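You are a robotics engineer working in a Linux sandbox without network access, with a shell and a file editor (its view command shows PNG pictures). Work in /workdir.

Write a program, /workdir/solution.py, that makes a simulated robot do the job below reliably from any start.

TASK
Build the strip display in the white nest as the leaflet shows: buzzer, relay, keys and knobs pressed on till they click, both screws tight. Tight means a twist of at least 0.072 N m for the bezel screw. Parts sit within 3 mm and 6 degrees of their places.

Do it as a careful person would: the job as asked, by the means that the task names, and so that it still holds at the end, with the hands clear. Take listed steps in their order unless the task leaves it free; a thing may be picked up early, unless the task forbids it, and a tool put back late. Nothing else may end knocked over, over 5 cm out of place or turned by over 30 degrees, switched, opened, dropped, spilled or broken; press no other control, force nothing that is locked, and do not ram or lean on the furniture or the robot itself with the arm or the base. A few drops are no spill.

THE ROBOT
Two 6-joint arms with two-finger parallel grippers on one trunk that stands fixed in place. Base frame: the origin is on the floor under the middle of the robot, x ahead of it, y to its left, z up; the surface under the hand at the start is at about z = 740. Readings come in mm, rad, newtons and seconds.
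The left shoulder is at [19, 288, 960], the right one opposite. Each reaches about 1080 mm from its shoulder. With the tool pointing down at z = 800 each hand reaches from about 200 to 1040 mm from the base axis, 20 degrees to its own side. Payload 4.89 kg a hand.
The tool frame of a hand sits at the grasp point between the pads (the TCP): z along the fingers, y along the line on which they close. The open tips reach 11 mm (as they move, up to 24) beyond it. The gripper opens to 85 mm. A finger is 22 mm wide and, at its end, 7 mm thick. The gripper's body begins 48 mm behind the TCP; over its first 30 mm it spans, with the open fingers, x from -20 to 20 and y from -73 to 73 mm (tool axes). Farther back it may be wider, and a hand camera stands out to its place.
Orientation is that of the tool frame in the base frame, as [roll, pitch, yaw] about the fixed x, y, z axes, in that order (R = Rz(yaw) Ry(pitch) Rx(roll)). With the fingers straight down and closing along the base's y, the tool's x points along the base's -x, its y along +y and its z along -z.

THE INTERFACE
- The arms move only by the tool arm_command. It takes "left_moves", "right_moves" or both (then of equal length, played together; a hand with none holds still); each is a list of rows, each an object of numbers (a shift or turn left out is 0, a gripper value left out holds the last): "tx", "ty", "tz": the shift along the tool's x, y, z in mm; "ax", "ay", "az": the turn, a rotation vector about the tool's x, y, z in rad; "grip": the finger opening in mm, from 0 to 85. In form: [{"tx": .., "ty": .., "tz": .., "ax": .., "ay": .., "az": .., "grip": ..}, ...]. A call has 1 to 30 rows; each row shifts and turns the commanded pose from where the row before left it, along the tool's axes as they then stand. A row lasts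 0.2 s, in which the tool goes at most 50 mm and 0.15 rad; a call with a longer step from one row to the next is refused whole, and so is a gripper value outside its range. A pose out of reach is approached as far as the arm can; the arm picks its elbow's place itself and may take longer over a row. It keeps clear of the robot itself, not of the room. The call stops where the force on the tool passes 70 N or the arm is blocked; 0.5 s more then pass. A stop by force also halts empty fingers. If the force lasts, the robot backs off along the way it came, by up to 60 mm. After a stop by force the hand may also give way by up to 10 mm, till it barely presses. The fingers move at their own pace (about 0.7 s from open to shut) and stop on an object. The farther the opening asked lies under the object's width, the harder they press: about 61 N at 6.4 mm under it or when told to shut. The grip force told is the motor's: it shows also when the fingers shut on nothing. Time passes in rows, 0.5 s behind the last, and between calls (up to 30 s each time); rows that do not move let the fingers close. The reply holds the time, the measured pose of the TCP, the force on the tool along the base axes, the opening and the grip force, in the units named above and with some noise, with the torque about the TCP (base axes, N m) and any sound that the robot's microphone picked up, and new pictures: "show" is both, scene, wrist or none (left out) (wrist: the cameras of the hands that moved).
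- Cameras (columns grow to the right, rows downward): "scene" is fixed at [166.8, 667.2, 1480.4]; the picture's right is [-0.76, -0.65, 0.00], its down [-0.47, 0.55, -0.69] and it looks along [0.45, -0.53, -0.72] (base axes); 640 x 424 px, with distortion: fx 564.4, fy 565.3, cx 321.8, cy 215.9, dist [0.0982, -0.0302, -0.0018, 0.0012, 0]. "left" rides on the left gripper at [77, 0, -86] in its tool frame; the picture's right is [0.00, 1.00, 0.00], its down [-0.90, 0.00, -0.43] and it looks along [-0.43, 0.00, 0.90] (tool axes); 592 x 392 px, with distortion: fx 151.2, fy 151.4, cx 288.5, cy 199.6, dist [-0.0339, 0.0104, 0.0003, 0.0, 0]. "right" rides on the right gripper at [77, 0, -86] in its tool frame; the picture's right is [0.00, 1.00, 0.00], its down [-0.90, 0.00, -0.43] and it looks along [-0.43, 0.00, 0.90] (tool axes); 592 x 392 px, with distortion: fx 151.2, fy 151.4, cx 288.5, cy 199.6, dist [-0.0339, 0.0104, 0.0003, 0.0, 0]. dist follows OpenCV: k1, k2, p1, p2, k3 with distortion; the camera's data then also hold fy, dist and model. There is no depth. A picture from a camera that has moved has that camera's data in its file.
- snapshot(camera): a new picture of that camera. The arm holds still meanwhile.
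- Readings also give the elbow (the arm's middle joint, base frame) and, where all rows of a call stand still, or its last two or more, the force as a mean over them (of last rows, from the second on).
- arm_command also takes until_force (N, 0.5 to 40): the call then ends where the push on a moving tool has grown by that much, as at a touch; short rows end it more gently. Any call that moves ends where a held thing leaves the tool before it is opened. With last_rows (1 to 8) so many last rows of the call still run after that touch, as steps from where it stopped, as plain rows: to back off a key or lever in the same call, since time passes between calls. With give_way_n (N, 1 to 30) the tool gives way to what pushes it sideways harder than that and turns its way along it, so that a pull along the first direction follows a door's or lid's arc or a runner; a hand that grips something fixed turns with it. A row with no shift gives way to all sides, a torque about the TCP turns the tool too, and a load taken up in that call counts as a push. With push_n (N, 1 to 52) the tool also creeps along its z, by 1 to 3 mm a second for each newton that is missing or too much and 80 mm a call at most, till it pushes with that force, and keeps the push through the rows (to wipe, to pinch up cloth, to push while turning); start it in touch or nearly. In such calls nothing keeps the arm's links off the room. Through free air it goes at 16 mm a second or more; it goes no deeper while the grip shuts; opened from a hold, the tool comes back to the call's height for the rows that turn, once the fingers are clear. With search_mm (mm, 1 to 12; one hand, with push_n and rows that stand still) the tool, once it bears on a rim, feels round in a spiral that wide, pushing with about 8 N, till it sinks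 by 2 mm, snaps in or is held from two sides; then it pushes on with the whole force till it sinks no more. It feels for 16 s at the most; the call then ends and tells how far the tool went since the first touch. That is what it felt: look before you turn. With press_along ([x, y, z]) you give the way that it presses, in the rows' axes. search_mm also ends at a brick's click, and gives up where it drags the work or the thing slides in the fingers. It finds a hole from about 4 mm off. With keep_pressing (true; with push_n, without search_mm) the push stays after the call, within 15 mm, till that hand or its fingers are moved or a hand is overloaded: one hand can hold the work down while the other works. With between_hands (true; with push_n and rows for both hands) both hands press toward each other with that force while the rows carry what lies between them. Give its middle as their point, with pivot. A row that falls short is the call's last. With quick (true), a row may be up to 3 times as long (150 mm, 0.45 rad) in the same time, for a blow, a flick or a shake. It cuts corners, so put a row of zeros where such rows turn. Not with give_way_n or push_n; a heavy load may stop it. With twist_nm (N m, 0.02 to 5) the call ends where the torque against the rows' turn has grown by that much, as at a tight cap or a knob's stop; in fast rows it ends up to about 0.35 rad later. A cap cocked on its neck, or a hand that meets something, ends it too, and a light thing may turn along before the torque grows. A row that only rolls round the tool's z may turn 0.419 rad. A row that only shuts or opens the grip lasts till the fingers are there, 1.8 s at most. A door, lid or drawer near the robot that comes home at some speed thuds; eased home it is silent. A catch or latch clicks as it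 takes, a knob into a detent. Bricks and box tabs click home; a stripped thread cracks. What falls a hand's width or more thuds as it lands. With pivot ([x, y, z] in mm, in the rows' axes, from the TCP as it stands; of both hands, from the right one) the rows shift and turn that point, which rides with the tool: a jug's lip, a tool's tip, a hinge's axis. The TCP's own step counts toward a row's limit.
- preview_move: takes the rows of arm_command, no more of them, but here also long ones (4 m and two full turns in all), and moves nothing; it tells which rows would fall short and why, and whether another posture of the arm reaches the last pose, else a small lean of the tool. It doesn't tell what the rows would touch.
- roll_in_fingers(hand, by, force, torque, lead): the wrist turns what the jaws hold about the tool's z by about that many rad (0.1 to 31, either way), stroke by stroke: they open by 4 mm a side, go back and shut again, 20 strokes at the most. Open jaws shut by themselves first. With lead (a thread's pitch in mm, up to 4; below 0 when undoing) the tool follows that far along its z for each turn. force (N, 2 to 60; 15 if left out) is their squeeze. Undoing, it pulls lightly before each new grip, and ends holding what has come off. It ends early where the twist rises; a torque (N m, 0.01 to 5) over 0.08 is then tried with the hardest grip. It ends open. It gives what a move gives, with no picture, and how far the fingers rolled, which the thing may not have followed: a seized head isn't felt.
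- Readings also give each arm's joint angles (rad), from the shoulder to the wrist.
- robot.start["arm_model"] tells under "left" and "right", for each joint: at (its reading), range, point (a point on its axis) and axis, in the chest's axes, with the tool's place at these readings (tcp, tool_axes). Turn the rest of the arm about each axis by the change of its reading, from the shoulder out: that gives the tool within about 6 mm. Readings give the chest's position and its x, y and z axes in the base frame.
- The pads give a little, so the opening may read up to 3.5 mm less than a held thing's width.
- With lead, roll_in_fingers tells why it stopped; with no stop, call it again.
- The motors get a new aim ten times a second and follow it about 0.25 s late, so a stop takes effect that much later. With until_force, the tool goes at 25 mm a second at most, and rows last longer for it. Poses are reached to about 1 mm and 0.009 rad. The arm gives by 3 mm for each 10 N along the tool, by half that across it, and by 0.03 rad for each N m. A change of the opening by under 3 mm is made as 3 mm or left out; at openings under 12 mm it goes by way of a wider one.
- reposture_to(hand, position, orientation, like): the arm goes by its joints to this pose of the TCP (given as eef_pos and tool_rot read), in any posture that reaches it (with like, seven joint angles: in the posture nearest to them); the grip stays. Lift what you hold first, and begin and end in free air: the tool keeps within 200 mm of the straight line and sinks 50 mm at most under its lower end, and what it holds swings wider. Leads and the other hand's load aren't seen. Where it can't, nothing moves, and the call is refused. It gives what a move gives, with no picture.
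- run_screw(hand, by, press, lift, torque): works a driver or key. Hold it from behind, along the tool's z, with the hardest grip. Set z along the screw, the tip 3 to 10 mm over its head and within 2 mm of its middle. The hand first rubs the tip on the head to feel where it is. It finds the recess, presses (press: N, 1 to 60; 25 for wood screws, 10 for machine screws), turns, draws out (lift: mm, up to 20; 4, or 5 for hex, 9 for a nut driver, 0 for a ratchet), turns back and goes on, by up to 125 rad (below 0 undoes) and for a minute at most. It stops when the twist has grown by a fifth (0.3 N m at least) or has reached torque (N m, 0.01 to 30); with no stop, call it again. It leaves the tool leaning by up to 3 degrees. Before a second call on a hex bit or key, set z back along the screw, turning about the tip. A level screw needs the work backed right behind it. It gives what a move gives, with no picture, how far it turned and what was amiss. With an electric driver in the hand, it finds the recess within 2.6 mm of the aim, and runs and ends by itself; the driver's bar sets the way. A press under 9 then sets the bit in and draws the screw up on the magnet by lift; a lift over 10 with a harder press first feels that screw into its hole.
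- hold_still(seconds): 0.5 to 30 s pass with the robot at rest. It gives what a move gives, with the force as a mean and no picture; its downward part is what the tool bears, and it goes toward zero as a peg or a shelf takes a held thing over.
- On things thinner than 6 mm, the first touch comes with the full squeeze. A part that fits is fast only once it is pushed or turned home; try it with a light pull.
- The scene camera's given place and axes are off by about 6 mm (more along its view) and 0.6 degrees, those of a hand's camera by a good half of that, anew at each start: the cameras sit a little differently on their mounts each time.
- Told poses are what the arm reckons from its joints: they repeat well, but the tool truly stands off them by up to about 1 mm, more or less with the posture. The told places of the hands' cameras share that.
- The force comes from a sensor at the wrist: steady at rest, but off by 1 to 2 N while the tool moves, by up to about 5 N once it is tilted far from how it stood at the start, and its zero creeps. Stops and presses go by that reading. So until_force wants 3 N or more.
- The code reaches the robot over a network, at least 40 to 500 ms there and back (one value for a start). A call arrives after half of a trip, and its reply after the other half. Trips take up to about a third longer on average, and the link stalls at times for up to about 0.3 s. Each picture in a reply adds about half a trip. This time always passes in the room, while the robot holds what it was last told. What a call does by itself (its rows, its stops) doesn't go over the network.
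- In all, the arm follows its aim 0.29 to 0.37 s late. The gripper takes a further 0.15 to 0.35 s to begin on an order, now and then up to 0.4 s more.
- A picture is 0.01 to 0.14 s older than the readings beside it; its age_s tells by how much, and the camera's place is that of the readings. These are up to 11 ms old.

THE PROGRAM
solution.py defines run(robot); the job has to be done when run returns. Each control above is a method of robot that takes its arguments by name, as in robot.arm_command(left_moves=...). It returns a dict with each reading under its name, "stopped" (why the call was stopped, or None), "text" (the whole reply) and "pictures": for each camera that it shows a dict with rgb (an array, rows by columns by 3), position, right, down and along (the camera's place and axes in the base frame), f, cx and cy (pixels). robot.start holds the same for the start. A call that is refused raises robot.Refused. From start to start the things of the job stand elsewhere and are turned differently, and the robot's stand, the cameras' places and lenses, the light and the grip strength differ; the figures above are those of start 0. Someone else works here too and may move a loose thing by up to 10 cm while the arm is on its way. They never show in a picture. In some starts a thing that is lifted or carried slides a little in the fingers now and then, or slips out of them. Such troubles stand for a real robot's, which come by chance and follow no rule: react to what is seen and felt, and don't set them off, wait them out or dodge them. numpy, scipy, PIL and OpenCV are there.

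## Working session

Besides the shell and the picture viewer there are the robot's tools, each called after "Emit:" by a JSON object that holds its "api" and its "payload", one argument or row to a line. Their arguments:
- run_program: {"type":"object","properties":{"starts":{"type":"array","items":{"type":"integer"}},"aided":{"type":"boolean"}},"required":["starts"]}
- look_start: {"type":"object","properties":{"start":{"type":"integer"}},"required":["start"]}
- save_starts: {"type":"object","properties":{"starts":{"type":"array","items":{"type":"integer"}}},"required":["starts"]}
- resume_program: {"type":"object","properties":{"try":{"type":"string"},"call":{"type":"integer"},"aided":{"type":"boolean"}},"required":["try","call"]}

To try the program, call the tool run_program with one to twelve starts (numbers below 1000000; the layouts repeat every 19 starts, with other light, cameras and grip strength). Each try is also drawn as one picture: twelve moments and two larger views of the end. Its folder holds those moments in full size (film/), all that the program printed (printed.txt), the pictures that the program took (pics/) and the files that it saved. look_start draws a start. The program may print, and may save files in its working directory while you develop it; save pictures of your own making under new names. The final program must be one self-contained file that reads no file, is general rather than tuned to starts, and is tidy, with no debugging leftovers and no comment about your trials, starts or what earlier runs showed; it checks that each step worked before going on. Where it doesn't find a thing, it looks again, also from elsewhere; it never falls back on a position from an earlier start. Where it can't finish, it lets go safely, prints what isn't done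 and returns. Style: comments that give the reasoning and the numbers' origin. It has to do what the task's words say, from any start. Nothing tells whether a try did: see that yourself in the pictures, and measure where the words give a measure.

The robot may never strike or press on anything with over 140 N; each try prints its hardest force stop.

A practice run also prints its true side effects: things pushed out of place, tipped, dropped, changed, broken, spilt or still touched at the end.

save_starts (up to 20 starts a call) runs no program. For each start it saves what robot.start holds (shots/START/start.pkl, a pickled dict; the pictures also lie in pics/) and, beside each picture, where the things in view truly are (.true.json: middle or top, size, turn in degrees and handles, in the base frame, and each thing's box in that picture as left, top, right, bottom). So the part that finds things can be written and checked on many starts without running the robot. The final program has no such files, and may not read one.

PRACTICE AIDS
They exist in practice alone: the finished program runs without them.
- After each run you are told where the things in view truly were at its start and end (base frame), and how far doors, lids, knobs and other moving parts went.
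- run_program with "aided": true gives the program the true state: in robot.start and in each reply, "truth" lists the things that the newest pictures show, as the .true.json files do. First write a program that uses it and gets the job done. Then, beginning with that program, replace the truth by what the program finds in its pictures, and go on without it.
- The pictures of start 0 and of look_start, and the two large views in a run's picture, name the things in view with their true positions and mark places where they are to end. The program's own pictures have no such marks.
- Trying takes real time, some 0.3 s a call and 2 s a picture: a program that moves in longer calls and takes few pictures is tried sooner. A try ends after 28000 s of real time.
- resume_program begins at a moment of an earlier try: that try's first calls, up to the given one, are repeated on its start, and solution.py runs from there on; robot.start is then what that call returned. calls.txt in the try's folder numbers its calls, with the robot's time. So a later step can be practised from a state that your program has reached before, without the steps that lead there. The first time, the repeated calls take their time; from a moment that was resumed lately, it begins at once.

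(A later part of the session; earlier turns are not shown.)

```bash
cd /workdir; cat dev/s3*.py dev/s4*.py
```

```text
# ----------------------------------------------------------------------------------------------
# Finding things in pictures
# ----------------------------------------------------------------------------------------------

# The large things, in the order in which they are sought: the height, length and width of the face that
# shows from above, and its tint (the screen's glass mirrors the lamps, so it has none).
LARGE = {
    "nest": (12, 299, 95, WHITE), "block": (70, 190, 70, None), "leaflet": (0, 30, 418, WHITE),
    "bezel": (25, 248, 58, BLACK), "board": (2, 208, 43, GREEN), "housing": (10, 242, 50, GREY),
    "holder": (13, 90, 40, WHITE), "screen": (8, 114, 43, None),
}

# Coloured spots that tell one end of a thing from the other.
MARKS = {
    "nest": [((-128.5, 0, 12), ORANGE)], "housing": [((-127.5, 0, 8), ORANGE)],
    "board": [((50, 12, 5), RED), ((50, -12, 5), BLUE)],
    "block": [((-DRIVER_X, 0, z), RED) for z in (125, 170, 220)] + [((DRIVER_X, 0, z), YELLOW) for z in (125, 180)],
}


def bareness(tint):
    """1 on the bare table, also in a shadow, and 0 on anything else."""
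    return np.exp(-(size(tint[..., 1:]) / 0.14) ** 2 - (np.minimum(tint[..., 0] + 0.3, 0) / 0.3) ** 2)


def likeness(tint, colour):
    return np.exp(-size((tint - colour) / (0.45, 0.25, 0.2)) ** 2)


def shows_colour(tint, colour):
    """1 where the tint has that strong hue, however light or dark; 0 on grey and on other hues."""
    hue, wanted = (tint - GREY)[..., 1:], unit(np.subtract(colour, GREY)[1:])
    return np.clip(hue @ wanted / 0.35 - 0.2, 0, 1) * np.clip((unit(hue) @ wanted - 0.85) / 0.1, 0, 1) * (bareness(tint) < 0.3)


def find_table(views):
    """The table's outline, as half planes (nx, ny, d): nx x + ny y < d on the table."""
    points = grid((620, 0), (450, 700), 3, TABLE)
    tint, seen = plan_view(views, points)
    labels, count = ndimage.label(ndimage.binary_opening(seen & (bareness(tint) > 0.45), iterations=4))
    if not count:
        raise Trouble("the table isn't seen")
    bare = points[labels == np.bincount(labels[labels > 0]).argmax()][:, :2]
    corners = cv2.approxPolyDP(cv2.convexHull(bare.astype(np.float32)), 5, True)[:, 0]
    normals = unit(np.roll(corners, -1, 0) - corners) @ np.array([[0, -1], [1, 0]])
    return np.c_[normals, (normals * corners).sum(1)]


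def inward(outline, points):
    """How far inside the table's outline these points lie."""
    return (outline[:, 2] - np.asarray(points)[..., :2] @ outline[:, :2].T).min(-1)


def best_places(layers, cells, period):
    """The best few (score, row, column, yaw) for a pattern. layers: maps that are to be high, each with the
    function that says where, given points in the pattern's axes. cells: the maps' grid round the origin."""
    best, best_yaw = np.zeros(layers[0][0].shape, np.float32), np.zeros(layers[0][0].shape)
    for yaw in np.arange(0, period, 0.07):
        score, turned = 1, apply(at(yaw=-yaw), cells)[..., :2]
        for values, where in layers:
            mask = where(turned).astype(np.float32)
            score = score * cv2.filter2D(values.astype(np.float32), -1, mask / mask.sum(), borderType=cv2.BORDER_CONSTANT)
        best_yaw[score > best] = yaw
        best = np.maximum(best, score)
    peaks = np.argwhere((best == ndimage.maximum_filter(best, 15)) & (best > max(0.06, 0.6 * best.max())))
    return sorted(((best[i, j], i, j, best_yaw[i, j]) for i, j in peaks), reverse=True)[:3]


def marks_match(thing, views):
    """How well the thing's coloured spots show where they should, from 0 to 1."""
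    spots = [(apply(thing.pose, [point]), colour) for point, colour in MARKS.get(thing.kind, ())]
    found = [shows_colour(view.tint_at(p)[0], colour) for view in views for p, colour in spots if view.shows(p)[0]]
    return np.mean(found) if found else 0.0


def find_large(kind, views, known, outline, middle=(620, 0), half=(420, 680)):
    """The large thing of that kind, standing on the table in that area; None if it isn't there."""
    height, length, width, colour = LARGE[kind]
    points = grid(middle, half, 4, TABLE + height)
    tint, seen = plan_view(views, points, known)
    bare, depth = bareness(tint), inward(outline, points)
    filled = (1 - bare) * (1 if colour is None else 0.3 + 0.7 * likeness(tint, colour))

    def outside(p):     # of the leaflet, only the foot of the face counts
        return (np.abs(p - (length / 2 if kind == "leaflet" else 0, 0)) - (length / 2, width / 2)).max(-1)

    def ring(p):
        return (np.abs(outside(p) - 9) < 5) & (p[..., 0] < (length if kind == "leaflet" else np.inf))

    layers = [(np.where(depth < -10, 0, np.where(seen, filled, 0.2)), lambda p: outside(p) < -1),
              (np.where(seen & (depth > 0), bare, 0.7), ring)]
    if kind == "block":
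        # Only where a driver stands does its colour show at every height.
        levels = [plan_view(views, grid(middle, half, 4, TABLE + z))[0] for z in (125, 155, 185)]
        red, yellow = (np.mean([shows_colour(level, c) for level in levels], 0) for c in (RED, YELLOW))
        layers[1:] = [(red, lambda p: size(p + (DRIVER_X, 0)) < 20), (yellow, lambda p: size(p - (DRIVER_X, 0)) < 15)]
    cells = grid((0, 0), 4 * (math.hypot(length, width) // 8 + 6), 4, 0)
    best, best_score = None, 0.9
    for match, i, j, yaw in best_places(layers, cells, 2 * PI if kind in ("leaflet", "block") else PI):
        near = sorted(views, key=lambda view: size(view.eye[:2] - points[i, j, :2]))[:3]
        for turn in (0, PI) if kind in ("nest", "bezel", "board", "housing") else (0,):
            thing = Thing(kind, at(*points[i, j, :2], TABLE, yaw + turn))
            motion, found = align([thing], near, known, on_plane(6, 0.06), (5, 3, 2, 1.5))
            thing.pose = motion @ thing.pose
            thing.pose[2, 3] = TABLE
            score = match + found.share + 0.5 * marks_match(thing, near)
            if score > best_score and found.count > 30:
                best, best_score = thing, score
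    return best


@dataclass
class Spot:
    """A patch on the table that isn't the table's colour."""
    place: np.ndarray
    yaw: float
    length: float
    width: float
    tint: np.ndarray
    cut: float          # the share of its rim that borders on something hidden

    @property
    def kind(self):
        """What small part it looks like, if any. The limits lie half way between the parts' tints and sizes."""
        light, warm, green = self.tint
        if self.length > 38 or (green > 0.15 and warm < 0.55):
            return None
        if warm < -0.25:
            return "blue key"
        if green < -0.18 and warm > 0.3:
            return "red key"
        if warm > 0.42 - 0.3 * min(light, 0):
            return "relay" if green > 0.12 * warm else "spacer"
        if self.width > max(16.5, 0.82 * self.length):
            return "knob"
        if light < -0.55 and self.width > max(6, 0.45 * self.length):
            return "buzzer"
        if light > -0.2 and warm > 0.19 and self.width > 9.5:
            return "white key"
        return "screw" if warm > 0.05 and self.length < 28 else None

    @property
    def strange(self):
        """Too large for a small part, and no shadow."""
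        return self.length > 38 and self.width > 14 and size(self.tint[1:]) > 0.15


def find_spots(view, known, outline):
    """The patches that a picture shows beside the known things, strongest colour first."""
    height = view.eye[2] - TABLE
    step = height / 170                                     # about a pixel
    points = grid(view.eye, 1.2 * height, step, TABLE + 5)  # half way up a small part
    tint, seen = plan_view([view], points)
    seen[seen] = view.shows(view.on_level(points[seen], TABLE), known, 1 + 1.5 * step)
    smooth = cv2.GaussianBlur(tint, (0, 0), 0.8)
    # A thing differs from the table in hue (1 for a grey one), or is darker than any shadow.
    strength = np.maximum(size(smooth[..., 1:]) / GREY[1], -2 * smooth[..., 0] - 0.9)
    bare = ndimage.binary_opening(seen & (strength < 0.3) & (inward(outline, points) > -10), iterations=2)
    if bare.sum() < 100:
        return []
    # The table is convex, so the hull of its bare part leaves out the floor beyond its edge.
    hull = cv2.fillConvexPoly(np.zeros(bare.shape, np.uint8), cv2.convexHull(cv2.findNonZero(bare.astype(np.uint8))), 1)
    free = seen & ndimage.binary_erosion(hull, iterations=1)
    border = ~ndimage.binary_erosion(seen)
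    peaks = free & (strength == ndimage.maximum_filter(np.where(free, strength, 0), 5)) & (strength > 0.22)
    hue, spots = unit(smooth[..., 1:]), []

    def spread_from(seed, where):
        labels, _ = ndimage.label(free & where)
        return ndimage.binary_fill_holes(labels == labels[seed])

    for seed in sorted(map(tuple, np.argwhere(peaks)), key=lambda seed: -strength[seed]):
        if not free[seed]:
            continue
        patch = spread_from(seed, strength > 0.5 * min(strength[seed], 0.9))
        if size(smooth[seed][1:]) > 0.45:
            # A coloured thing ends where its own hue does. A mere dot of colour is the black buzzer's brass.
            coloured = spread_from(seed, (hue @ hue[seed] > 0.85) & (strength > 0.5 * strength[seed]))
            if coloured.sum() * step ** 2 > 60 or np.median(smooth[patch, 0]) > -0.6:
                patch = coloured
        area, inner = patch.sum() * step ** 2, ndimage.distance_transform_edt(patch)
        free &= ~ndimage.binary_dilation(patch, iterations=4)       # colours bleed by a few pixels
        if area > 20 and inner.max() > 1.2:
            xy = points[patch][:, :2]
            spread, axes = np.linalg.eigh(np.cov(xy.T))
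            spots.append(Spot(xy.mean(0), heading(axes[:, 1]), math.sqrt(12 * spread[1]), (2 * inner.max() - 1) * step,
                              np.median(tint[inner > 0.3 * inner.max()], 0), border[inner == 1].mean()))
    return spots


def place_screw(view, spot, covers, outline):
    """A lying screw's pose near that spot, and how well it fits (0 to 1).

    Its bright steel has no steady edges, so its outline is laid on how much of the table's blue is covered."""
    points = grid(spot, 22, 0.5, TABLE + 3.8).reshape(-1, 3)
    points = points[view.shows(view.on_level(points, TABLE), covers, 1.5) & (inward(outline, points) > 2)]
    tint, xy = view.tint_at(points), points[:, :2]
    blue = np.exp(tint[:, 0]) * (1 - tint[:, 1] / GREY[1])
    covered = np.clip((0.65 - blue) / 0.4, 0, 1)        # a shadow takes a third of the blue at most
    near = covered * (size(xy - spot[:2]) < 14)
    if near.sum() < 20:
        return at(*spot[:2], TABLE) @ LYING["screw"], 0.0

    def outline_of(values):
        along, across = apply(inv(at(*values[:2], 0, values[2])), points)[:, :2].T
        head, shank = np.maximum(abs(along) - 2.2, abs(across) - 4.4), np.maximum(abs(along + 9) - 9, abs(across) - 2)
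        return np.clip(0.5 - np.minimum(head, shank) / 1.2, 0, 1)

    def misfit(values):
        return ((outline_of(values) - covered) ** 2).sum()

    middle = near @ xy / near.sum()
    first = min((np.r_[middle + far * np.array([math.cos(yaw), math.sin(yaw)]), yaw]
                 for yaw in np.arange(0, 2 * PI, 0.2) for far in (2, 5)), key=misfit)
    best = optimize.minimize(misfit, first, method="Nelder-Mead", options={
        "initial_simplex": first + np.vstack([np.zeros(3), np.diag([1, 1, 0.1])]), "xatol": 0.01, "fatol": 0.1}).x
    model, close = outline_of(best), size(xy - best[:2] + 7 * np.array([math.cos(best[2]), math.sin(best[2])])) < 15
    overlap = np.minimum(model, covered)[close].sum() / np.maximum(model, covered)[close].sum()
    return at(*best[:2], TABLE, best[2]) @ LYING["screw"], overlap


def place_again(thing, view, covers, outline):
    """Lays a thing that rests on the table on a new picture. Gives its pose and how well it fits (0 to 1)."""
    covers = [cover for cover in covers if cover is not thing]
    if thing.kind == "screw":
        return place_screw(view, thing.middle, covers, outline)
    motion, found = align([thing], [view], covers, on_plane(2, 0.1 if thing.radius < 20 else 0.03))
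    pose = motion @ thing.pose
    pose[2, 3] = thing.pose[2, 3]
    return pose, found.share * min(1, found.count / 20)


def postures(kind, place, yaw):
    """The ways in which a small part may rest with its middle there, the likelier ones first."""
    yaws = yaw + np.arange(0, PI, PI / 6)
    upright = [at(*place[:2], TABLE, a) for a in (yaws if kind == "relay" else [0])]
    lying = [at(*place[:2], TABLE, a) @ LYING[kind] for a in ([yaw] if kind in (*SWITCHES, "screw") else yaws)]
    return lying if kind == "screw" else lying + upright if kind in SWITCHES else upright + lying


# ----------------------------------------------------------------------------------------------
# An arm: its joints, its moves, its camera
# ----------------------------------------------------------------------------------------------

# Fingers straight down, closing along y, the camera on the side of -x.
DOWN = pitched(PI)

# The hand camera in the tool's axes as the robot's description gives it; calibration refines it.
TOLD_MOUNT = np.array([[0, -0.9024, -0.431, 76.8], [1, 0, 0, 0], [0, -0.431, 0.9024, -86.3], [0, 0, 0, 1]])
STIFFNESS = 2.05        # N for each mm that the aim lies beyond a touch, as measured
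LINK_RADIUS = 66.0      # the arm's links are 58 mm thick at most; the rest is margin


def box_points(low, high, step):
    """Points all over a box's faces."""
    axes = [np.linspace(a, b, 2 + int((b - a) / step - 0.01)) for a, b in zip(low, high)]
    points = np.stack(np.meshgrid(*axes), -1).reshape(-1, 3)
    return points[((points == low) | (points == high)).any(1)]


@cache
def hand_balls(gap):
    """The hand as points and balls (x, y, z, radius) in the tool's axes: fingers, body, camera, flange."""
    points = np.vstack([box_points(box[:3], box[3:], 7 if box[5] > -20 else 14) for box in hand_shape(gap).boxes])
    balls = [(0, 0, -100, 44), (0, 0, -135, 44), (0, 0, -180, 55), (82, 0, -97, 32), (45, 0, -115, 25)]
    return np.vstack([np.c_[points, np.zeros(len(points))], balls])


def row_between(a, b):
    step = inv(a) @ b
    return dict(zip(("tx", "ty", "tz", "ax", "ay", "az"), map(float, np.r_[step[:3, 3], rotvec(step)])))


def poses_between(a, b, step=45.0, turn=0.14, extra_roll=0.0):
    """Poses on the straight way from a to b. The tool leans over by the shortest way and rolls about its
    own z; extra_roll (a full turn) sends the roll round the other way."""
    z = (inv(a) @ b)[:3, 2]
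    lean = unit(np.cross((0, 0, 1), z)) * math.acos(np.clip(z[2], -1, 1))
    roll = rotvec(inv(a @ frame(turn=lean)) @ b)[2] + extra_roll
    shift = b[:3, 3] - a[:3, 3]
    n = max(1, math.ceil(max(size(shift) / step, math.hypot(size(lean), roll) / turn)))
    return [shifted(a @ frame(turn=lean * k / n) @ at(yaw=roll * k / n), shift * k / n) for k in range(1, n + 1)]


class Arm:
    """All poses here are in a frame that both arms share: the told ones less this arm's offset."""

    def __init__(self, robot, side):
        self.robot, self.side = robot, side
        self.mount, self.offset = TOLD_MOUNT.copy(), np.zeros(3)
        self.load = self.hold = None        # the thing in the fingers, and its pose in the tool's axes
        self.home = at(430, 420 if side == "left" else -420, 1045) @ DOWN
        model = robot.start["arm_model"][side]
        points, pitch, along = np.array(model["point"]), unit(model["axis"][1]), unit(model["tool_axes"][2])
        self.shoulder = points[0] + robot.start["chest position"]
        self.upper, self.fore = size(np.cross(points[3] - points[1], pitch)), size(points[4] - points[3])
        self.wrist = (points[4] - points[5]) @ pitch, size(np.cross(points[5] - model["tcp"], along))
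        self.hand_length = (model["tcp"] - points[5]) @ along
        self.aside = (points[5] - points[0]) @ pitch
        self.take(robot.start)
        self.aim = self.pose        # the commanded pose, from which the next row starts
        self.sure = True            # of that; a push changes it by an amount that isn't told

    def posture(self, poses):
        """For an array of tool poses, with the elbow up: whether each is reached with ease, points along the
        links, and the last joint's angle."""
        along = poses[:, :3, 2]
        centre = poses[:, :3, 3] - self.hand_length * along
        x, y = (centre - self.shoulder)[:, :2].T
        swing = np.arctan2(y, x) - np.arcsin(np.clip(self.aside / np.hypot(x, y), -1, 1))
        out, pitch = np.c_[np.cos(swing), np.sin(swing), 0 * x], np.c_[-np.sin(swing), np.cos(swing), 0 * x]
        tilt = np.cross(along, pitch)
        second = centre - self.wrist[1] * unit(tilt)
        first = second + self.wrist[0] * pitch
        far, high = ((first - self.shoulder) * out).sum(1), first[:, 2] - self.shoulder[2]
        cosine = (far ** 2 + high ** 2 - self.upper ** 2 - self.fore ** 2) / (2 * self.upper * self.fore)
        bend = np.arccos(np.clip(cosine, -1, 1))
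        rise = np.arctan2(high, far) - np.arctan2(self.upper * np.sin(bend), self.fore + self.upper * np.cos(bend))
        fore = out * np.cos(rise)[:, None] + np.outer(np.sin(rise), (0, 0, 1))
        links = [centre, second, (first + second) / 2] + [first - k * self.fore * fore for k in np.linspace(0, 1, 8)]
        roll = np.arctan2((np.cross(tilt, poses[:, :3, 0]) * along).sum(1), -(tilt * poses[:, :3, 0]).sum(1))
        # Clear of the stretched and the folded elbow, the straight wrist and the last joint's stops (3.05).
        easy = (bend > 0.25) & (bend < 2.7) & (far > 100) & (size(tilt) > 0.35) & (abs(roll) < 2.95)
        return easy, np.stack(links, 1), roll

    @property
    def pose(self):
        return shifted(self.told, -self.offset)

    def take(self, reply):
        """Keeps what a reply reads for this arm."""
        self.reply, self.gap = reply, reply[self.side + "_finger_gap"]
        self.force, self.moment = (np.array(reply[self.side + name]) for name in ("_wrist_force", "_moment"))
        self.told = frame(reply[self.side + "_eef_pos"],
                          Rotation.from_euler("xyz", reply[self.side + "_tool_rot"]).as_rotvec())
        picture = reply["pictures"].get(self.side)
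        if picture is not None:
            # The picture tells its axes with a digit more than the tool's angles have.
            axes = np.array([picture["right"], picture["down"], picture["along"]], float).T
            self.told[:3, :3] = Rotation.from_matrix(axes @ TOLD_MOUNT[:3, :3].T).as_matrix()
            self.view = View(picture, self, self.told, self.gap)
        if self.load:
            self.load.pose = self.pose @ self.hold

    def follow(self, poses, grip=None, grip_row=0, look=False, **options):
        """Sends the tool through these poses, a row each. Gives whether a touch ended that early."""
        poses = list(poses) + ([poses[-1]] if look else [])     # a picture is up to 0.14 s old: rest a row
        while poses:
            now, poses = poses[:30], poses[30:]
            rows = [row_between(a, b) for a, b in zip([self.aim] + now, now)]
            if grip is not None and 0 <= grip_row < len(rows):
                rows[grip_row]["grip"] = float(np.clip(grip, 0, 85))
            grip_row -= len(rows)
            show = {"show": "wrist"} if look and not poses else {}
            far = size(now[-1][:3, 3] - self.pose[:3, 3]) > 15
            self.take(self.robot.arm_command(**{self.side + "_moves": rows}, **options, **show))
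            self.aim, stop = now[-1].copy(), self.reply["stopped"]
            miss, turn = self.pose[:3, 3] - self.aim[:3, 3], rotvec(self.pose @ inv(self.aim))
            if stop or "push_n" in options or (not options and (size(miss) > 12 or size(turn) > 0.05)):
                self.resume()
                if stop and "left the tool" in stop:
                    raise Trouble("a part has left the fingers")
                if not options:
                    raise Trouble(stop or "the arm fell short of its aim")
                return bool(stop)
            if far and not options:
                # The arm stands within a step of its aim, on either side: lean the book-keeping toward it.
                self.aim[:3, 3] += (0.25 if self.sure else 1) * miss
                self.aim[:3, :3] = (frame(turn=0.25 * turn) @ self.aim)[:3, :3]
                self.sure = True
        return False

    def resume(self):
        """After the robot has chosen its own end pose, the next row starts from there."""
        if size(rotvec(self.pose @ inv(self.aim))) > 0.012:
            self.aim = self.pose
        self.aim[:3, 3] = self.pose[:3, 3]

    def move(self, goal, step=45.0, **options):
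        return self.follow(poses_between(self.aim, goal, step), **options)

    def rise(self, height, step=45.0, **options):
        return self.move(raised(self.aim, height), step, **options)

    def feel_down(self, depth, force=6.0):
        """Goes down at 6 mm a second, by that much or till it touches. Gives whether it did."""
        before = self.force[2]
        # The sensor's noise sets a stop off below 5 N. A touch in the last rows comes too late to stop them.
        return self.rise(-depth, 1.2, until_force=force) or self.force[2] - before > 3

    def rest(self, rows=1, **options):
        return self.follow([self.aim] * rows, **options)

    def push(self, force, rows=5, **options):
        """Pushes straight down with that force. Gives whether something snapped."""
        idle = self.force[2] - STIFFNESS * max(self.pose[2, 3] - self.aim[2, 3], 0)
        self.rest(rows, push_n=force, press_along=[-float(v) for v in self.aim[2, :3]], **options)
        snapped = any(word in str(self.reply.get("heard", "")) for word in ("snap", "click"))
        if not self.reply["stopped"]:
            self.aim[2, 3] -= max(self.force[2] - idle, 0) / STIFFNESS      # the push lasts
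            self.sure = False
        return snapped

    def ease_off(self):
        """Takes a lasting push away."""
        if self.pose[2, 3] - self.aim[2, 3] > 1:
            self.rise(self.pose[2, 3] - self.aim[2, 3], 5)
```

```bash
cd /workdir; cat dev/s5*.py dev/s6*.py
```

```text
# ----------------------------------------------------------------------------------------------
# The room: what stands where, and ways through it
# ----------------------------------------------------------------------------------------------

ROOMY = 30.0        # a clearance counts up to this


class Room:
    def __init__(self, arms):
        self.arms, self.outline = arms, None
        self.large, self.small, self.built = [], [], []     # built: the nest and what is in it

    @property
    def things(self):
        return self.large + self.small + self.built + [arm.load for arm in self.arms if arm.load]

    def get(self, kind):
        return next((thing for thing in self.built + self.large if thing.kind == kind), None)

    def forget(self, thing):
        for group in (self.large, self.small, self.built):
            if thing in group:
                group.remove(thing)

    def add(self, thing):
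        """Notes a thing as resting on the table."""
        (self.small if thing.radius < 20 else self.large).append(thing)
        if thing.kind == "block" and not any(other.kind == "driver" for other in self.things):
            self.large.append(Thing("driver", thing.pose @ at(-DRIVER_X, 0, DRIVER_TIP)))

    def find_large(self, kind, views, **area):
        """Notes a large thing anew from these pictures; gives it, or None where they don't show it."""
        for old in [thing for thing in self.large if thing.kind == kind or (kind, thing.kind) == ("block", "driver")]:
            self.forget(old)
        thing = find_large(kind, views, self.things, self.outline, **area)
        if thing:
            self.add(thing)
        return thing

    def see(self, view):
        """Brings the small things that the picture shows up to date. Gives the places of strange patches."""
        solid = [thing for thing in self.things if thing not in self.small]
        spots = [spot for spot in find_spots(view, solid, self.outline)
                 if view.slant(np.r_[spot.place, TABLE]) < 1.1 and size(spot.place) < 900]
        for thing in list(self.small):
            rim = np.r_[thing.middle[:2], TABLE] + [(9, 0, 0), (-9, 0, 0), (0, 9, 0), (0, -9, 0)]
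            # A screw's shank is under two pixels wide from farther than 300 mm.
            plain = (size(thing.middle - view.eye) < (300 if thing.kind == "screw" else 600) and view.slant(rim).max() < 1
                     and view.shows(rim, [other for other in self.things if other is not thing]).all())
            if plain and not any(size(spot.place - thing.middle[:2]) < 14 for spot in spots):
                self.small.remove(thing)
        fresh = []
        for spot in sorted(spots, key=lambda spot: -spot.length * spot.width):
            if spot.kind is None or any(size(spot.place - other.middle[:2]) < other.radius + 2 for other in fresh):
                continue
            distance = size(np.r_[spot.place, TABLE] - view.eye) * (3 if spot.cut > 0.1 else 1)
            old = [other for other in self.small if size(spot.place - other.middle[:2]) < 14 and other not in fresh]
            if any(distance > 1.4 * other.seen_from for other in old):
                fresh += old        # a better picture has placed it
                continue
            poses = postures(spot.kind, spot.place, spot.yaw)
            standing = spot.kind in SWITCHES and spot.length < 18
            fresh.append(Thing(spot.kind, poses[-1 if standing else 0], distance))
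            self.small = [other for other in self.small if other not in old] + fresh[-1:]
        log("   see", [(s.kind, *s.place.round().tolist(), round(s.length), round(s.width)) for s in spots if s.kind or s.strange])
        return [spot.place for spot in spots if spot.strange]

    def clearance(self, arm, poses, gap, skip=(), travel=False):
        """For each tool pose, how far hand and arm stay from everything; -1 where the pose is out of reach.

        In travel the load counts too, and the finger tips have to keep off the table like all the rest."""
        poses, balls = np.array(poses), hand_balls(round(gap))
        easy, links, _ = arm.posture(poses)
        least = np.where(easy, ROOMY, -1.0)
        poses, links = poses[easy], links[easy]
        if travel and arm.load:
            points = apply(arm.hold, box_points(*arm.load.shape.bounds, 10))
            balls = np.vstack([balls, np.c_[points, np.zeros(len(points))]])
        centres = np.concatenate([balls[:, :3] @ poses[:, :3, :3].transpose(0, 2, 1) + poses[:, None, :3, 3], links], 1)
        radii = np.r_[balls[:, 3], np.full(links.shape[1], LINK_RADIUS)]
        tips = np.r_[balls[:, 2] > -5, np.zeros(links.shape[1], bool)] & (not travel)
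        room = np.where(tips, ROOMY, centres[..., 2] - radii - TABLE - (8 if travel else 0))
        # A wall rises behind the table, and the robot's own plate ends at x = 197, z = 800.
        room = np.minimum(room, self.outline[:, 2][self.outline[:, 0].argmax()] - centres[..., 0] - radii)
        room = np.minimum(room, np.maximum(centres[..., 0] - 200, centres[..., 2] - 805) - radii)
        other = self.arms[1 - self.arms.index(arm)]
        theirs = np.vstack([other.posture(other.home[None])[1][0], apply(other.home, [(0, 0, -40), (40, 0, -130)])])
        big = radii > 0
        room[:, big] = np.minimum(room[:, big], size(centres[:, big, None] - theirs).min(2) - radii[big] - 100)
        for thing in self.large + self.small + self.built:
            if thing in skip:
                continue
            corners = apply(thing.pose, box_points(*thing.shape.bounds, 1000))
            rows = np.flatnonzero(box_distance(poses[:, :3, 3], corners.min(0), corners.max(0))
                                  < (900 if corners[:, 2].max() > TABLE + 60 else 330))
            i, j = np.nonzero(centres[rows, :, 2] - radii < corners[:, 2].max() + ROOMY)
            i = rows[i]
            close = box_distance(centres[i, j], corners.min(0), corners.max(0)) - radii[j] < ROOMY
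            i, j = i[close], j[close]
            room[i, j] = np.minimum(room[i, j], thing.distance(centres[i, j]) - radii[j])
        least[easy] = np.minimum(room.min(1, initial=ROOMY), ROOMY)
        return least

    def route(self, arm, goal, gap, skip=()):
        """The tool poses of a way to the goal, in three legs: up, across as low as is clear, down. Or None."""
        start, gaps = arm.aim, {round(gap), round(arm.gap)}
        for floor in (45, 60, 75, 90, 110, 135, 170, 210, 250, 290, 330):
            first, last = (raised(pose, max(0, TABLE + floor - pose[2, 3])) for pose in (start, goal))
            for extra in (0, 2 * PI, -2 * PI):
                across = np.array([first] + poses_between(first, last, 15, 0.047, extra))
                if (abs(np.diff(arm.posture(across)[2])).max() > 1      # the last joint would pass its stop
                        or any(self.clearance(arm, across, g, skip, True).min() < 12 for g in gaps)):
                    continue
                # The arm follows a third of a second late: a row of rest at a corner keeps it from cutting that.
                up = poses_between(start, first, 30) + [first] if first[2, 3] > start[2, 3] + 1 else []
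                down = [last] + poses_between(last, goal, 30) if last[2, 3] > goal[2, 3] else []
                if not down or self.clearance(arm, down, gap, skip).min() > 0:
                    return up, poses_between(first, last, extra_roll=extra), down
        return None

    def free_spots(self, near, reach):
        """Places on the table with that much room round them, those nearest to a point first."""
        points = grid((600, 0), (400, 480), 20, TABLE + 1).reshape(-1, 3)
        room = inward(self.outline, points)
        for thing in self.large + self.small + self.built:
            # The hand is wider than its fingers, so tall things take more room.
            room = np.minimum(room, thing.distance(points) - (60 if thing.middle[2] > TABLE + 40 else 0))
        points, room = points[room > reach], room[room > reach]
        return points[np.argsort(size(points[:, :2] - near[:2]) - 3 * np.minimum(room, reach + 30))][:, :2]


# ----------------------------------------------------------------------------------------------
# Grips
# ----------------------------------------------------------------------------------------------

# A part that stands on its foot: its width between the pads, how high the finger tips stay above its foot, and
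# where along its x it may be gripped. The board is gripped by its metal can.
STANDING = {
    "housing": (50.5, 5, (0, -30, 30)), "board": (16.2, 3.5, (2.9,)), "screen": (43, 2, (0, -25, 25)),
    "bezel": (58, 10, (0, -50, 50)), "driver": (41, 173, (0,)), "buzzer": (14, 2, (0, -5, 5)),
    "relay": (13, 2, (0, -4, 4)), "spacer": (12, 4, (0, -5, 5)), "knob": (22.6, 3, (0, -5, 5)),
    **{key: (11, 13, (0, -4, 4)) for key in SWITCHES},
}

# A lying part is set upright by a quarter turn of the hand, from this lean one way to the rest of it the other
# way, where the camera still clears the table.
TILT = math.radians(55)


@dataclass
class Grip:
    hold: np.ndarray        # the tool's pose in the part's axes
    width: float
    gap: float              # the opening before and after
    cost: float = 0.0


def pinch(width, low, lean=0.0, shift=0.0):
    """The tool's pose over a spot, closing along y and leaning toward x, with the middle of its tips shifted along
    x and their lowest corner that high. The pads are 21.4 mm wide."""
    return at(shift, 0, low + 10.7 * abs(math.sin(lean))) @ pitched(lean) @ DOWN @ at(z=-tip_length(width) - 0.2)


def turns_of(kind):
    """The turns about its z that leave a standing part the same."""
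    steps = {"housing": 1, "board": 1, "bezel": 1, "screen": 2, "relay": 2, "driver": 4}.get(kind, 24)
    return [at(yaw=2 * PI * k / steps) for k in range(steps)]


def plain_grips(thing, leans=(0,)):
    """Grips from above on a thing as it rests, the better ones first."""
    if thing.upright:
        (width, low, shifts), rest = STANDING[thing.kind], np.eye(4)
        yaws = (0, PI) if len(turns_of(thing.kind)) == 1 else (0,)
    else:
        width, low, shifts, rest, yaws = 2 * thing.shape.bounds[1][1], 1.2, (0, -6, 6), LYING[thing.kind], (0, PI)
    # Leaning tips reach deepest at one corner, so that corner is brought to 3 mm from the part's middle.
    grips = [Grip(inv(rest) @ at(shift, yaw=yaw) @ pinch(width, low, lean, np.sign(lean) * (3 - 10.7 * math.cos(lean))),
                  width, width + spare,
                  0.7 * (shift != shifts[0]) + 4 * abs(lean) + 2 * (spare < 10))
             for lean in leans for shift in shifts[:1 if lean else None] for yaw in yaws for spare in (10, 5)]
    return sorted(grips, key=lambda grip: grip.cost)


def tilted_grip(kind):
    """The grip on a lying part that leaves its foot free to be put on something. A screw is held by its head."""
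    width, length = 2 * SHAPES[kind].bounds[1][1], SHAPES[kind].bounds[1][2]
    shift = -7.1 if kind == "screw" else 0.3 * length - 8.3
    return Grip(inv(LYING[kind]) @ pinch(width, 1, TILT, shift), width, width + 11)


@dataclass
class Plan:
    arm: Arm
    grip: Grip
    start: np.ndarray       # the part's pose, turned so that the grip applies
    goal: np.ndarray
    cost: float


# ----------------------------------------------------------------------------------------------
# Looking, picking up and setting down
# ----------------------------------------------------------------------------------------------

class Hands:
    """The two arms at work in the room. One works at a time, while the other waits at its home."""

    def __init__(self, robot):
        self.robot = robot
        self.arms = [Arm(robot, "left"), Arm(robot, "right")]
        self.room = Room(self.arms)

    def by_preference(self):
        return sorted(self.arms, key=lambda arm: arm is not self.arm)

    def go(self, arm, goal, gap=None, look=False, skip=()):
        """Takes the tool to the goal by a clear way, and the fingers to that opening on the way."""
        if arm is not self.arm:
            self.go(self.arm, self.arm.home)
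            self.arm = arm
        legs = self.room.route(arm, goal, arm.gap if gap is None else gap, skip)
        if legs is None:
            # Round the robot's own trunk or a tall thing, the way leads over the middle of the arm's side.
            via = at(560, arm.home[1, 3] / 2, 1045) @ DOWN
            if size((arm.aim - via)[:3, 3]) < 5:
                raise Trouble("no clear way")
            first = self.room.route(arm, via, arm.gap, skip)
            if first is None:
                raise Trouble("no clear way")
            arm.follow(sum(first, []))
            return self.go(arm, goal, gap, look, skip)
        up, across, down = legs
        if gap is None or abs(gap - arm.gap) < 2:
            gap = None
        else:
            across += across[-1:] * (6 - len(across))       # the fingers take up to 1.4 s
        return arm.follow(up + across + down, gap, len(up), look)

    def look_at(self, point, height=140.0, arms=None, yaws=None, back=(17, 70), leans=(0,)):
        """A picture of a point, from a camera that stands at least that high over the table, and so far back."""
        for arm in arms or self.by_preference():
            gap, now = arm.gap if arm.load else 85, arm.posture(arm.aim[None])[2]
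            turns = heading(-arm.aim[:3, 0]) + np.arange(0, 2 * PI, PI / 6) if yaws is None else yaws
            for lift in (0, 25, 55, 100, 160, 230):
                for far, lean in ((far, lean) for far in back for lean in leans):
                    eyes = [at(*point[:2], TABLE + height + lift, yaw) @ at(-far * (1 + lift / height)) for yaw in turns]
                    tools = np.array([eye @ pitched(lean) @ DOWN @ at(*-arm.mount[:3, 3]) for eye in eyes])
                    room = self.room.clearance(arm, tools, gap, travel=True)
                    covers = [thing for thing in self.room.large if thing.distance(point[None])[0] > 0]
                    for k in np.argsort(abs(arm.posture(tools)[2] - now)):
                        if room[k] > 10 and in_sight(point[None], eyes[k][:3, 3], covers)[0]:
                            self.go(arm, tools[k], gap, look=True)
                            return arm.view
        raise Trouble("a place can't be looked at")

    def notice(self, view):
        """Takes in what a picture shows. A large patch that nothing explains means that a large thing has moved."""
        places = self.room.see(view)
        for thing in [thing for thing in self.room.large if thing.kind in LARGE]:
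            if any(thing.distance(np.r_[place, TABLE][None])[0] < 110 for place in places):
                if place_again(thing, view, self.room.things, self.room.outline)[1] < 0.45:
                    self.search(thing.kind, thing.middle)

    def nearest(self, kind, point):
        things = [thing for thing in self.room.small + self.room.large if thing.kind == kind]
        return min(things, key=lambda thing: size(thing.middle - point), default=None)

    def search(self, kind, last):
        """Looks over the table, from where a thing of that kind was last outward, until one shows."""
        places = grid((560, 0), (200, 460), 200, TABLE).reshape(-1, 3) + (0, 60, 0)
        places = [np.r_[last[:2], TABLE]] + sorted((place for place in places if inward(self.room.outline, place) > -20),
                                                   key=lambda place: size(place - last))
        for height in (380,) if kind in LARGE else (240, 180):
            views = []
            for place in places:
                try:
                    views.append(self.look_at(place, height, back=(50, 120)))
                except Trouble:
                    continue
                if kind in LARGE:
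                    thing = self.room.find_large(kind, views, middle=place, half=240)
                else:
                    self.notice(views[-1])
                    thing = self.nearest(kind, last)
                if thing:
                    return thing
        return None

    def find(self, kind, near, arms=None):
        """A thing of that kind on the table, placed by a picture from close above it."""
        for _ in range(10):
            thing = self.nearest(kind, near) or self.search(kind, near)
            if thing is None:
                break
            near = thing.middle
            view = self.look_at(near, max(140, 2 * (near[2] - TABLE) + 125), arms)
            if kind in LARGE:
                pose, quality = place_again(thing, view, self.room.things, self.room.outline)
                log("  find", kind, (pose - thing.pose)[:2, 3], round(quality, 2))
                if quality < 0.8:
                    self.search(kind, near)
                    continue
                thing.pose = pose
                self.notice(view)
                return thing
            self.notice(view)
            thing = self.nearest(kind, near)
            if thing and size(thing.middle - near) < 45 and self.place_small(thing, view):
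                return thing
        raise Stuck(f"no {kind} is found on the table")

    def place_small(self, thing, view):
        """Finds how a small part rests. What fits in no way is noted as a mere lump."""
        best, best_quality = None, 0.0
        covers = [other for other in self.room.things if other is not thing]
        for pose in postures(thing.kind, thing.middle, heading(thing.pose[:3, 0 if thing.upright else 2])):
            pose, quality = place_again(Thing(thing.kind, pose), view, covers, self.room.outline)
            if quality > best_quality + 0.05:
                best, best_quality = pose, quality
            if best_quality > 0.8:
                break
        log("  find", thing.kind, None if best is None else (best[:3, 3], best[:3, 2]), round(best_quality, 2))
        if best_quality > 0.4:
            thing.pose = best
            return True
        self.room.forget(thing)
        self.room.add(Thing("lump", at(*thing.middle[:2], TABLE), 2 * thing.seen_from))
        return False

    def costs(self, arm, grip, poses, thing):
        """What speaks against that grip on a part at each of these poses: the less room, the more."""
        tools = np.array(poses) @ grip.hold
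        above = np.array([raised(tool, 45) for tool in tools])
        room = np.min([self.room.clearance(arm, tool, gap, [thing])
                       for tool, gap in ((tools, grip.gap), (tools, grip.width), (above, grip.gap))], 0)
        return np.where(room > 0.8, 10 / np.clip(room, 0.8, 10), np.inf), arm.posture(tools)[2]

    def choose(self, thing, grips, goals, then=None):
        """The best way to take a thing to one of the goals, where the grip `then` has to suit it too. Or None."""
        starts = [thing.pose @ turn for turn in (turns_of(thing.kind) if thing.upright else [np.eye(4)])]
        best = None
        for arm in self.by_preference():
            now = arm.posture(arm.aim[None])[2]
            later = self.costs(arm, then, goals, thing)[0] - 1 if then else np.zeros(len(goals))
            for grip in grips:
                fixed = grip.cost + 1.5 * (arm is not self.arm)
                if best and fixed + 2 >= best.cost - 0.5:
                    break
                first, first_roll = self.costs(arm, grip, starts, thing)
                if np.isinf(first).all():
                    continue
                last, last_roll = self.costs(arm, grip, goals, thing)
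                # Earlier goals are liked a little better, and so are short turns of the wrist.
                cost = (fixed + (first + 0.12 * abs(first_roll - now))[:, None] + last + later
                        + np.linspace(0, 0.2, len(goals)) + 0.12 * abs(first_roll[:, None] - last_roll))
                i, j = np.unravel_index(cost.argmin(), cost.shape)
                if cost[i, j] < (best.cost if best else np.inf):
                    best = Plan(arm, grip, starts[i], goals[j], cost[i, j])
        log("  plan", thing.kind, best and (best.arm.side, round(best.grip.cost, 1), round(best.cost, 1)))
        return best

    def take(self, thing, plan):
        """Picks a thing up as planned, after a second look from just above it: it may have been moved."""
        arm, grip = plan.arm, plan.grip
        thing.pose = plan.start
        tool = thing.pose @ grip.hold
        self.go(arm, raised(tool, 60 if thing.kind == "driver" else 20), grip.gap, look=True, skip=[thing])
        pose, quality = place_again(thing, arm.view, self.room.things, self.room.outline)
        if thing.kind == "screw":
            pose = thing.pose if size((pose - thing.pose)[:3, 3]) < 3 else pose     # the view from above is the truer
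        moved = size((pose @ grip.hold - tool)[:3, 3] if thing.radius > 20 else (pose - thing.pose)[:3, 3])
        log("  take", thing.kind, (pose - thing.pose)[:2, 3], round(quality, 2))
        if moved > 3 or quality < 0.3:
            raise Trouble(f"the {thing.kind} isn't where it was")
        if thing.upright and len(turns_of(thing.kind)) > 4:
            pose[:3, :3] = thing.pose[:3, :3]       # a round part tells no turn
        thing.pose, tool = pose, pose @ grip.hold
        arm.move(raised(tool, 18), 8)
        tilted = tool[2, 2] > -0.7
        touched = arm.move(raised(tool, 3 * tilted), 2.5, until_force=6)
        if tilted and not touched:
            # A leaning hand's height is known to a millimetre only, and that would become the part's error
            # sideways: the table itself is the measure.
            touched = arm.feel_down(6.5, 5)
            log("  table", arm.pose[2, 3] - tool[2, 3] + 1, touched, arm.force)
            if abs(arm.pose[2, 3] - tool[2, 3] + 1) < 2:
                thing.pose, touched = raised(thing.pose, arm.pose[2, 3] - tool[2, 3] + 1), False
                arm.move(thing.pose @ grip.hold)
        if touched and arm.pose[2, 3] > tool[2, 3] + 1.5:
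            raise Trouble(f"the fingers met something beside the {thing.kind}")
        # 6.4 mm under the width gives the full grip; the housing's thin walls get two thirds of it.
        arm.rest(grip=grip.width - (5.5 if thing.kind == "housing" else 7), look=True)
        log("  gap", arm.gap, grip.width, arm.force)
        if not -3.5 < arm.gap - grip.width < 2.5:
            arm.rest(grip=grip.gap)
            raise Trouble(f"the fingers didn't shut on the {thing.kind}")
        hold = inv(arm.pose) @ thing.pose
        hold[1, 3] -= apply(hold, grip.hold[:3, 3])[1]      # the pads draw the part to their middle
        self.room.forget(thing)
        arm.load, arm.hold, arm.first_view = thing, hold, arm.view
        thing.pose = arm.pose @ hold
        self.sight_load(arm, True)
        arm.rise(80 if thing.kind == "driver" else 16, 8)

    def release(self, arm, gap):
        """Opens the fingers. Gives what they held."""
        thing, arm.load = arm.load, None
        arm.rest(grip=gap)
        return thing

    def set_down(self, arm, goal, gap):
        """Sets the load down on the table at that pose."""
        self.go(arm, raised(goal @ inv(arm.hold), 10))
        arm.feel_down(14)
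        log("  down", arm.load.kind, arm.load.pose[:3, 3] - goal[:3, 3], arm.force)
        if arm.load.pose[2, 3] > goal[2, 3] + 5:
            self.room.add(Thing("lump", at(*goal[:2, 3], TABLE), np.inf))
            raise Trouble("something lies in the way")
        thing = self.release(arm, gap)
        thing.pose, thing.seen_from = goal, np.inf
        self.room.add(thing)
        return thing

    def table_goals(self, thing, upright):
        """Poses at free places on the table for a thing, standing or lying."""
        near = (thing.middle + self.room.get("nest").middle) / 2
        spots = self.room.free_spots(near, 25 + 0.3 * thing.radius)
        spots = np.vstack([spots[:4], spots[4:100:12]])
        goals = [at(*spot, TABLE, yaw) @ (np.eye(4) if upright else LYING[thing.kind])
                 for spot in spots for yaw in np.arange(0, 2 * PI, PI / 4)]
        foot = box_points(*thing.shape.bounds, 12)
        others = [other for other in self.room.things if other is not thing]
        return [goal for goal in goals if thing.radius < 20 or (
            inward(self.room.outline, apply(goal, foot)).min() > 5
            and all(other.distance(apply(goal, foot)).min() > 10 for other in others))]

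    def move_aside(self, thing):
        """Takes a thing that can't be gripped as it should to a place where it can."""
        goals = self.table_goals(thing, thing.upright)
        then = plain_grips(thing)[0] if thing.upright else tilted_grip(thing.kind)
        plan = self.choose(thing, plain_grips(thing, (0, -0.4, 0.4, 0.8)), goals, then) if goals else None
        if plan is None:
            raise Stuck(f"the {thing.kind} can't be gripped where it is")
        self.take(thing, plan)
        return self.set_down(plan.arm, plan.goal, plan.grip.gap)

    def bore_shade(self, thing):
        """How much darker than its rim the middle of a lying part's foot is: a bore shows dark. None if not seen."""
        radius, yaw = thing.shape.bounds[1][1], heading(thing.pose[:3, 2])
        try:
            view = self.look_at(apply(thing.pose, (0, 0, -3)), 72, yaws=[yaw], back=(58,), leans=(-0.5, 0))
        except Trouble:
            return None
        thing.pose = place_again(thing, view, self.room.things, self.room.outline)[0]
        ring = np.array([(math.cos(a), math.sin(a), 0) for a in np.arange(0, 2 * PI, PI / 6)])
        middle, rim = (view.tint_at(apply(thing.pose, ring * r))[:, 0].mean() for r in (0.8, 0.72 * radius))
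        log("  bore", round(rim - middle, 2), view.eye[2] - TABLE)
        return rim - middle

    def stand_up(self, thing):
        """Sets a lying part on its foot, or first moves it to where that can be done. Gives the part."""
        if thing.kind != "spacer":      # a spacer is the same at both ends
            flip = inv(LYING[thing.kind]) @ at(yaw=PI) @ LYING[thing.kind]
            shades = []
            for _ in range(2):
                thing.pose = thing.pose @ flip
                shades.append(self.bore_shade(thing))
            if shades == [None, None]:
                return self.move_aside(thing)
            other, this = (0.25 if shade is None else shade for shade in shades)
            if other > this:
                thing.pose = thing.pose @ flip
        plan = self.choose(thing, [tilted_grip(thing.kind)], self.table_goals(thing, True))
        if plan is None or inward(self.room.outline, thing.middle) < 20:
            return self.move_aside(thing)
        self.take(thing, plan)
        return self.set_down(plan.arm, plan.goal, plan.grip.gap)

    def fetch(self, kind, goals):
        """Picks up a part of that kind so that it can go to one of the goals. Gives the plan."""
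        near, arms = goals[0][:3, 3], None
        for _ in range(8):
            thing = self.find(kind, near, arms)
            near, arms = thing.middle, None
            if not thing.upright and kind != "screw":
                near = self.stand_up(thing).middle
                continue
            plan = self.choose(thing, plain_grips(thing) if thing.upright else [tilted_grip(kind)], goals)
            if plan is None or (kind == "screw" and inward(self.room.outline, thing.middle) < 20):
                near = self.move_aside(thing).middle
            elif plan.arm is not self.arm:
                arms = [plan.arm, self.arm]       # each arm places a thing best by its own camera
            else:
                self.take(thing, plan)
                return plan
        raise Trouble(f"the {kind} didn't come to lie as it should")
```

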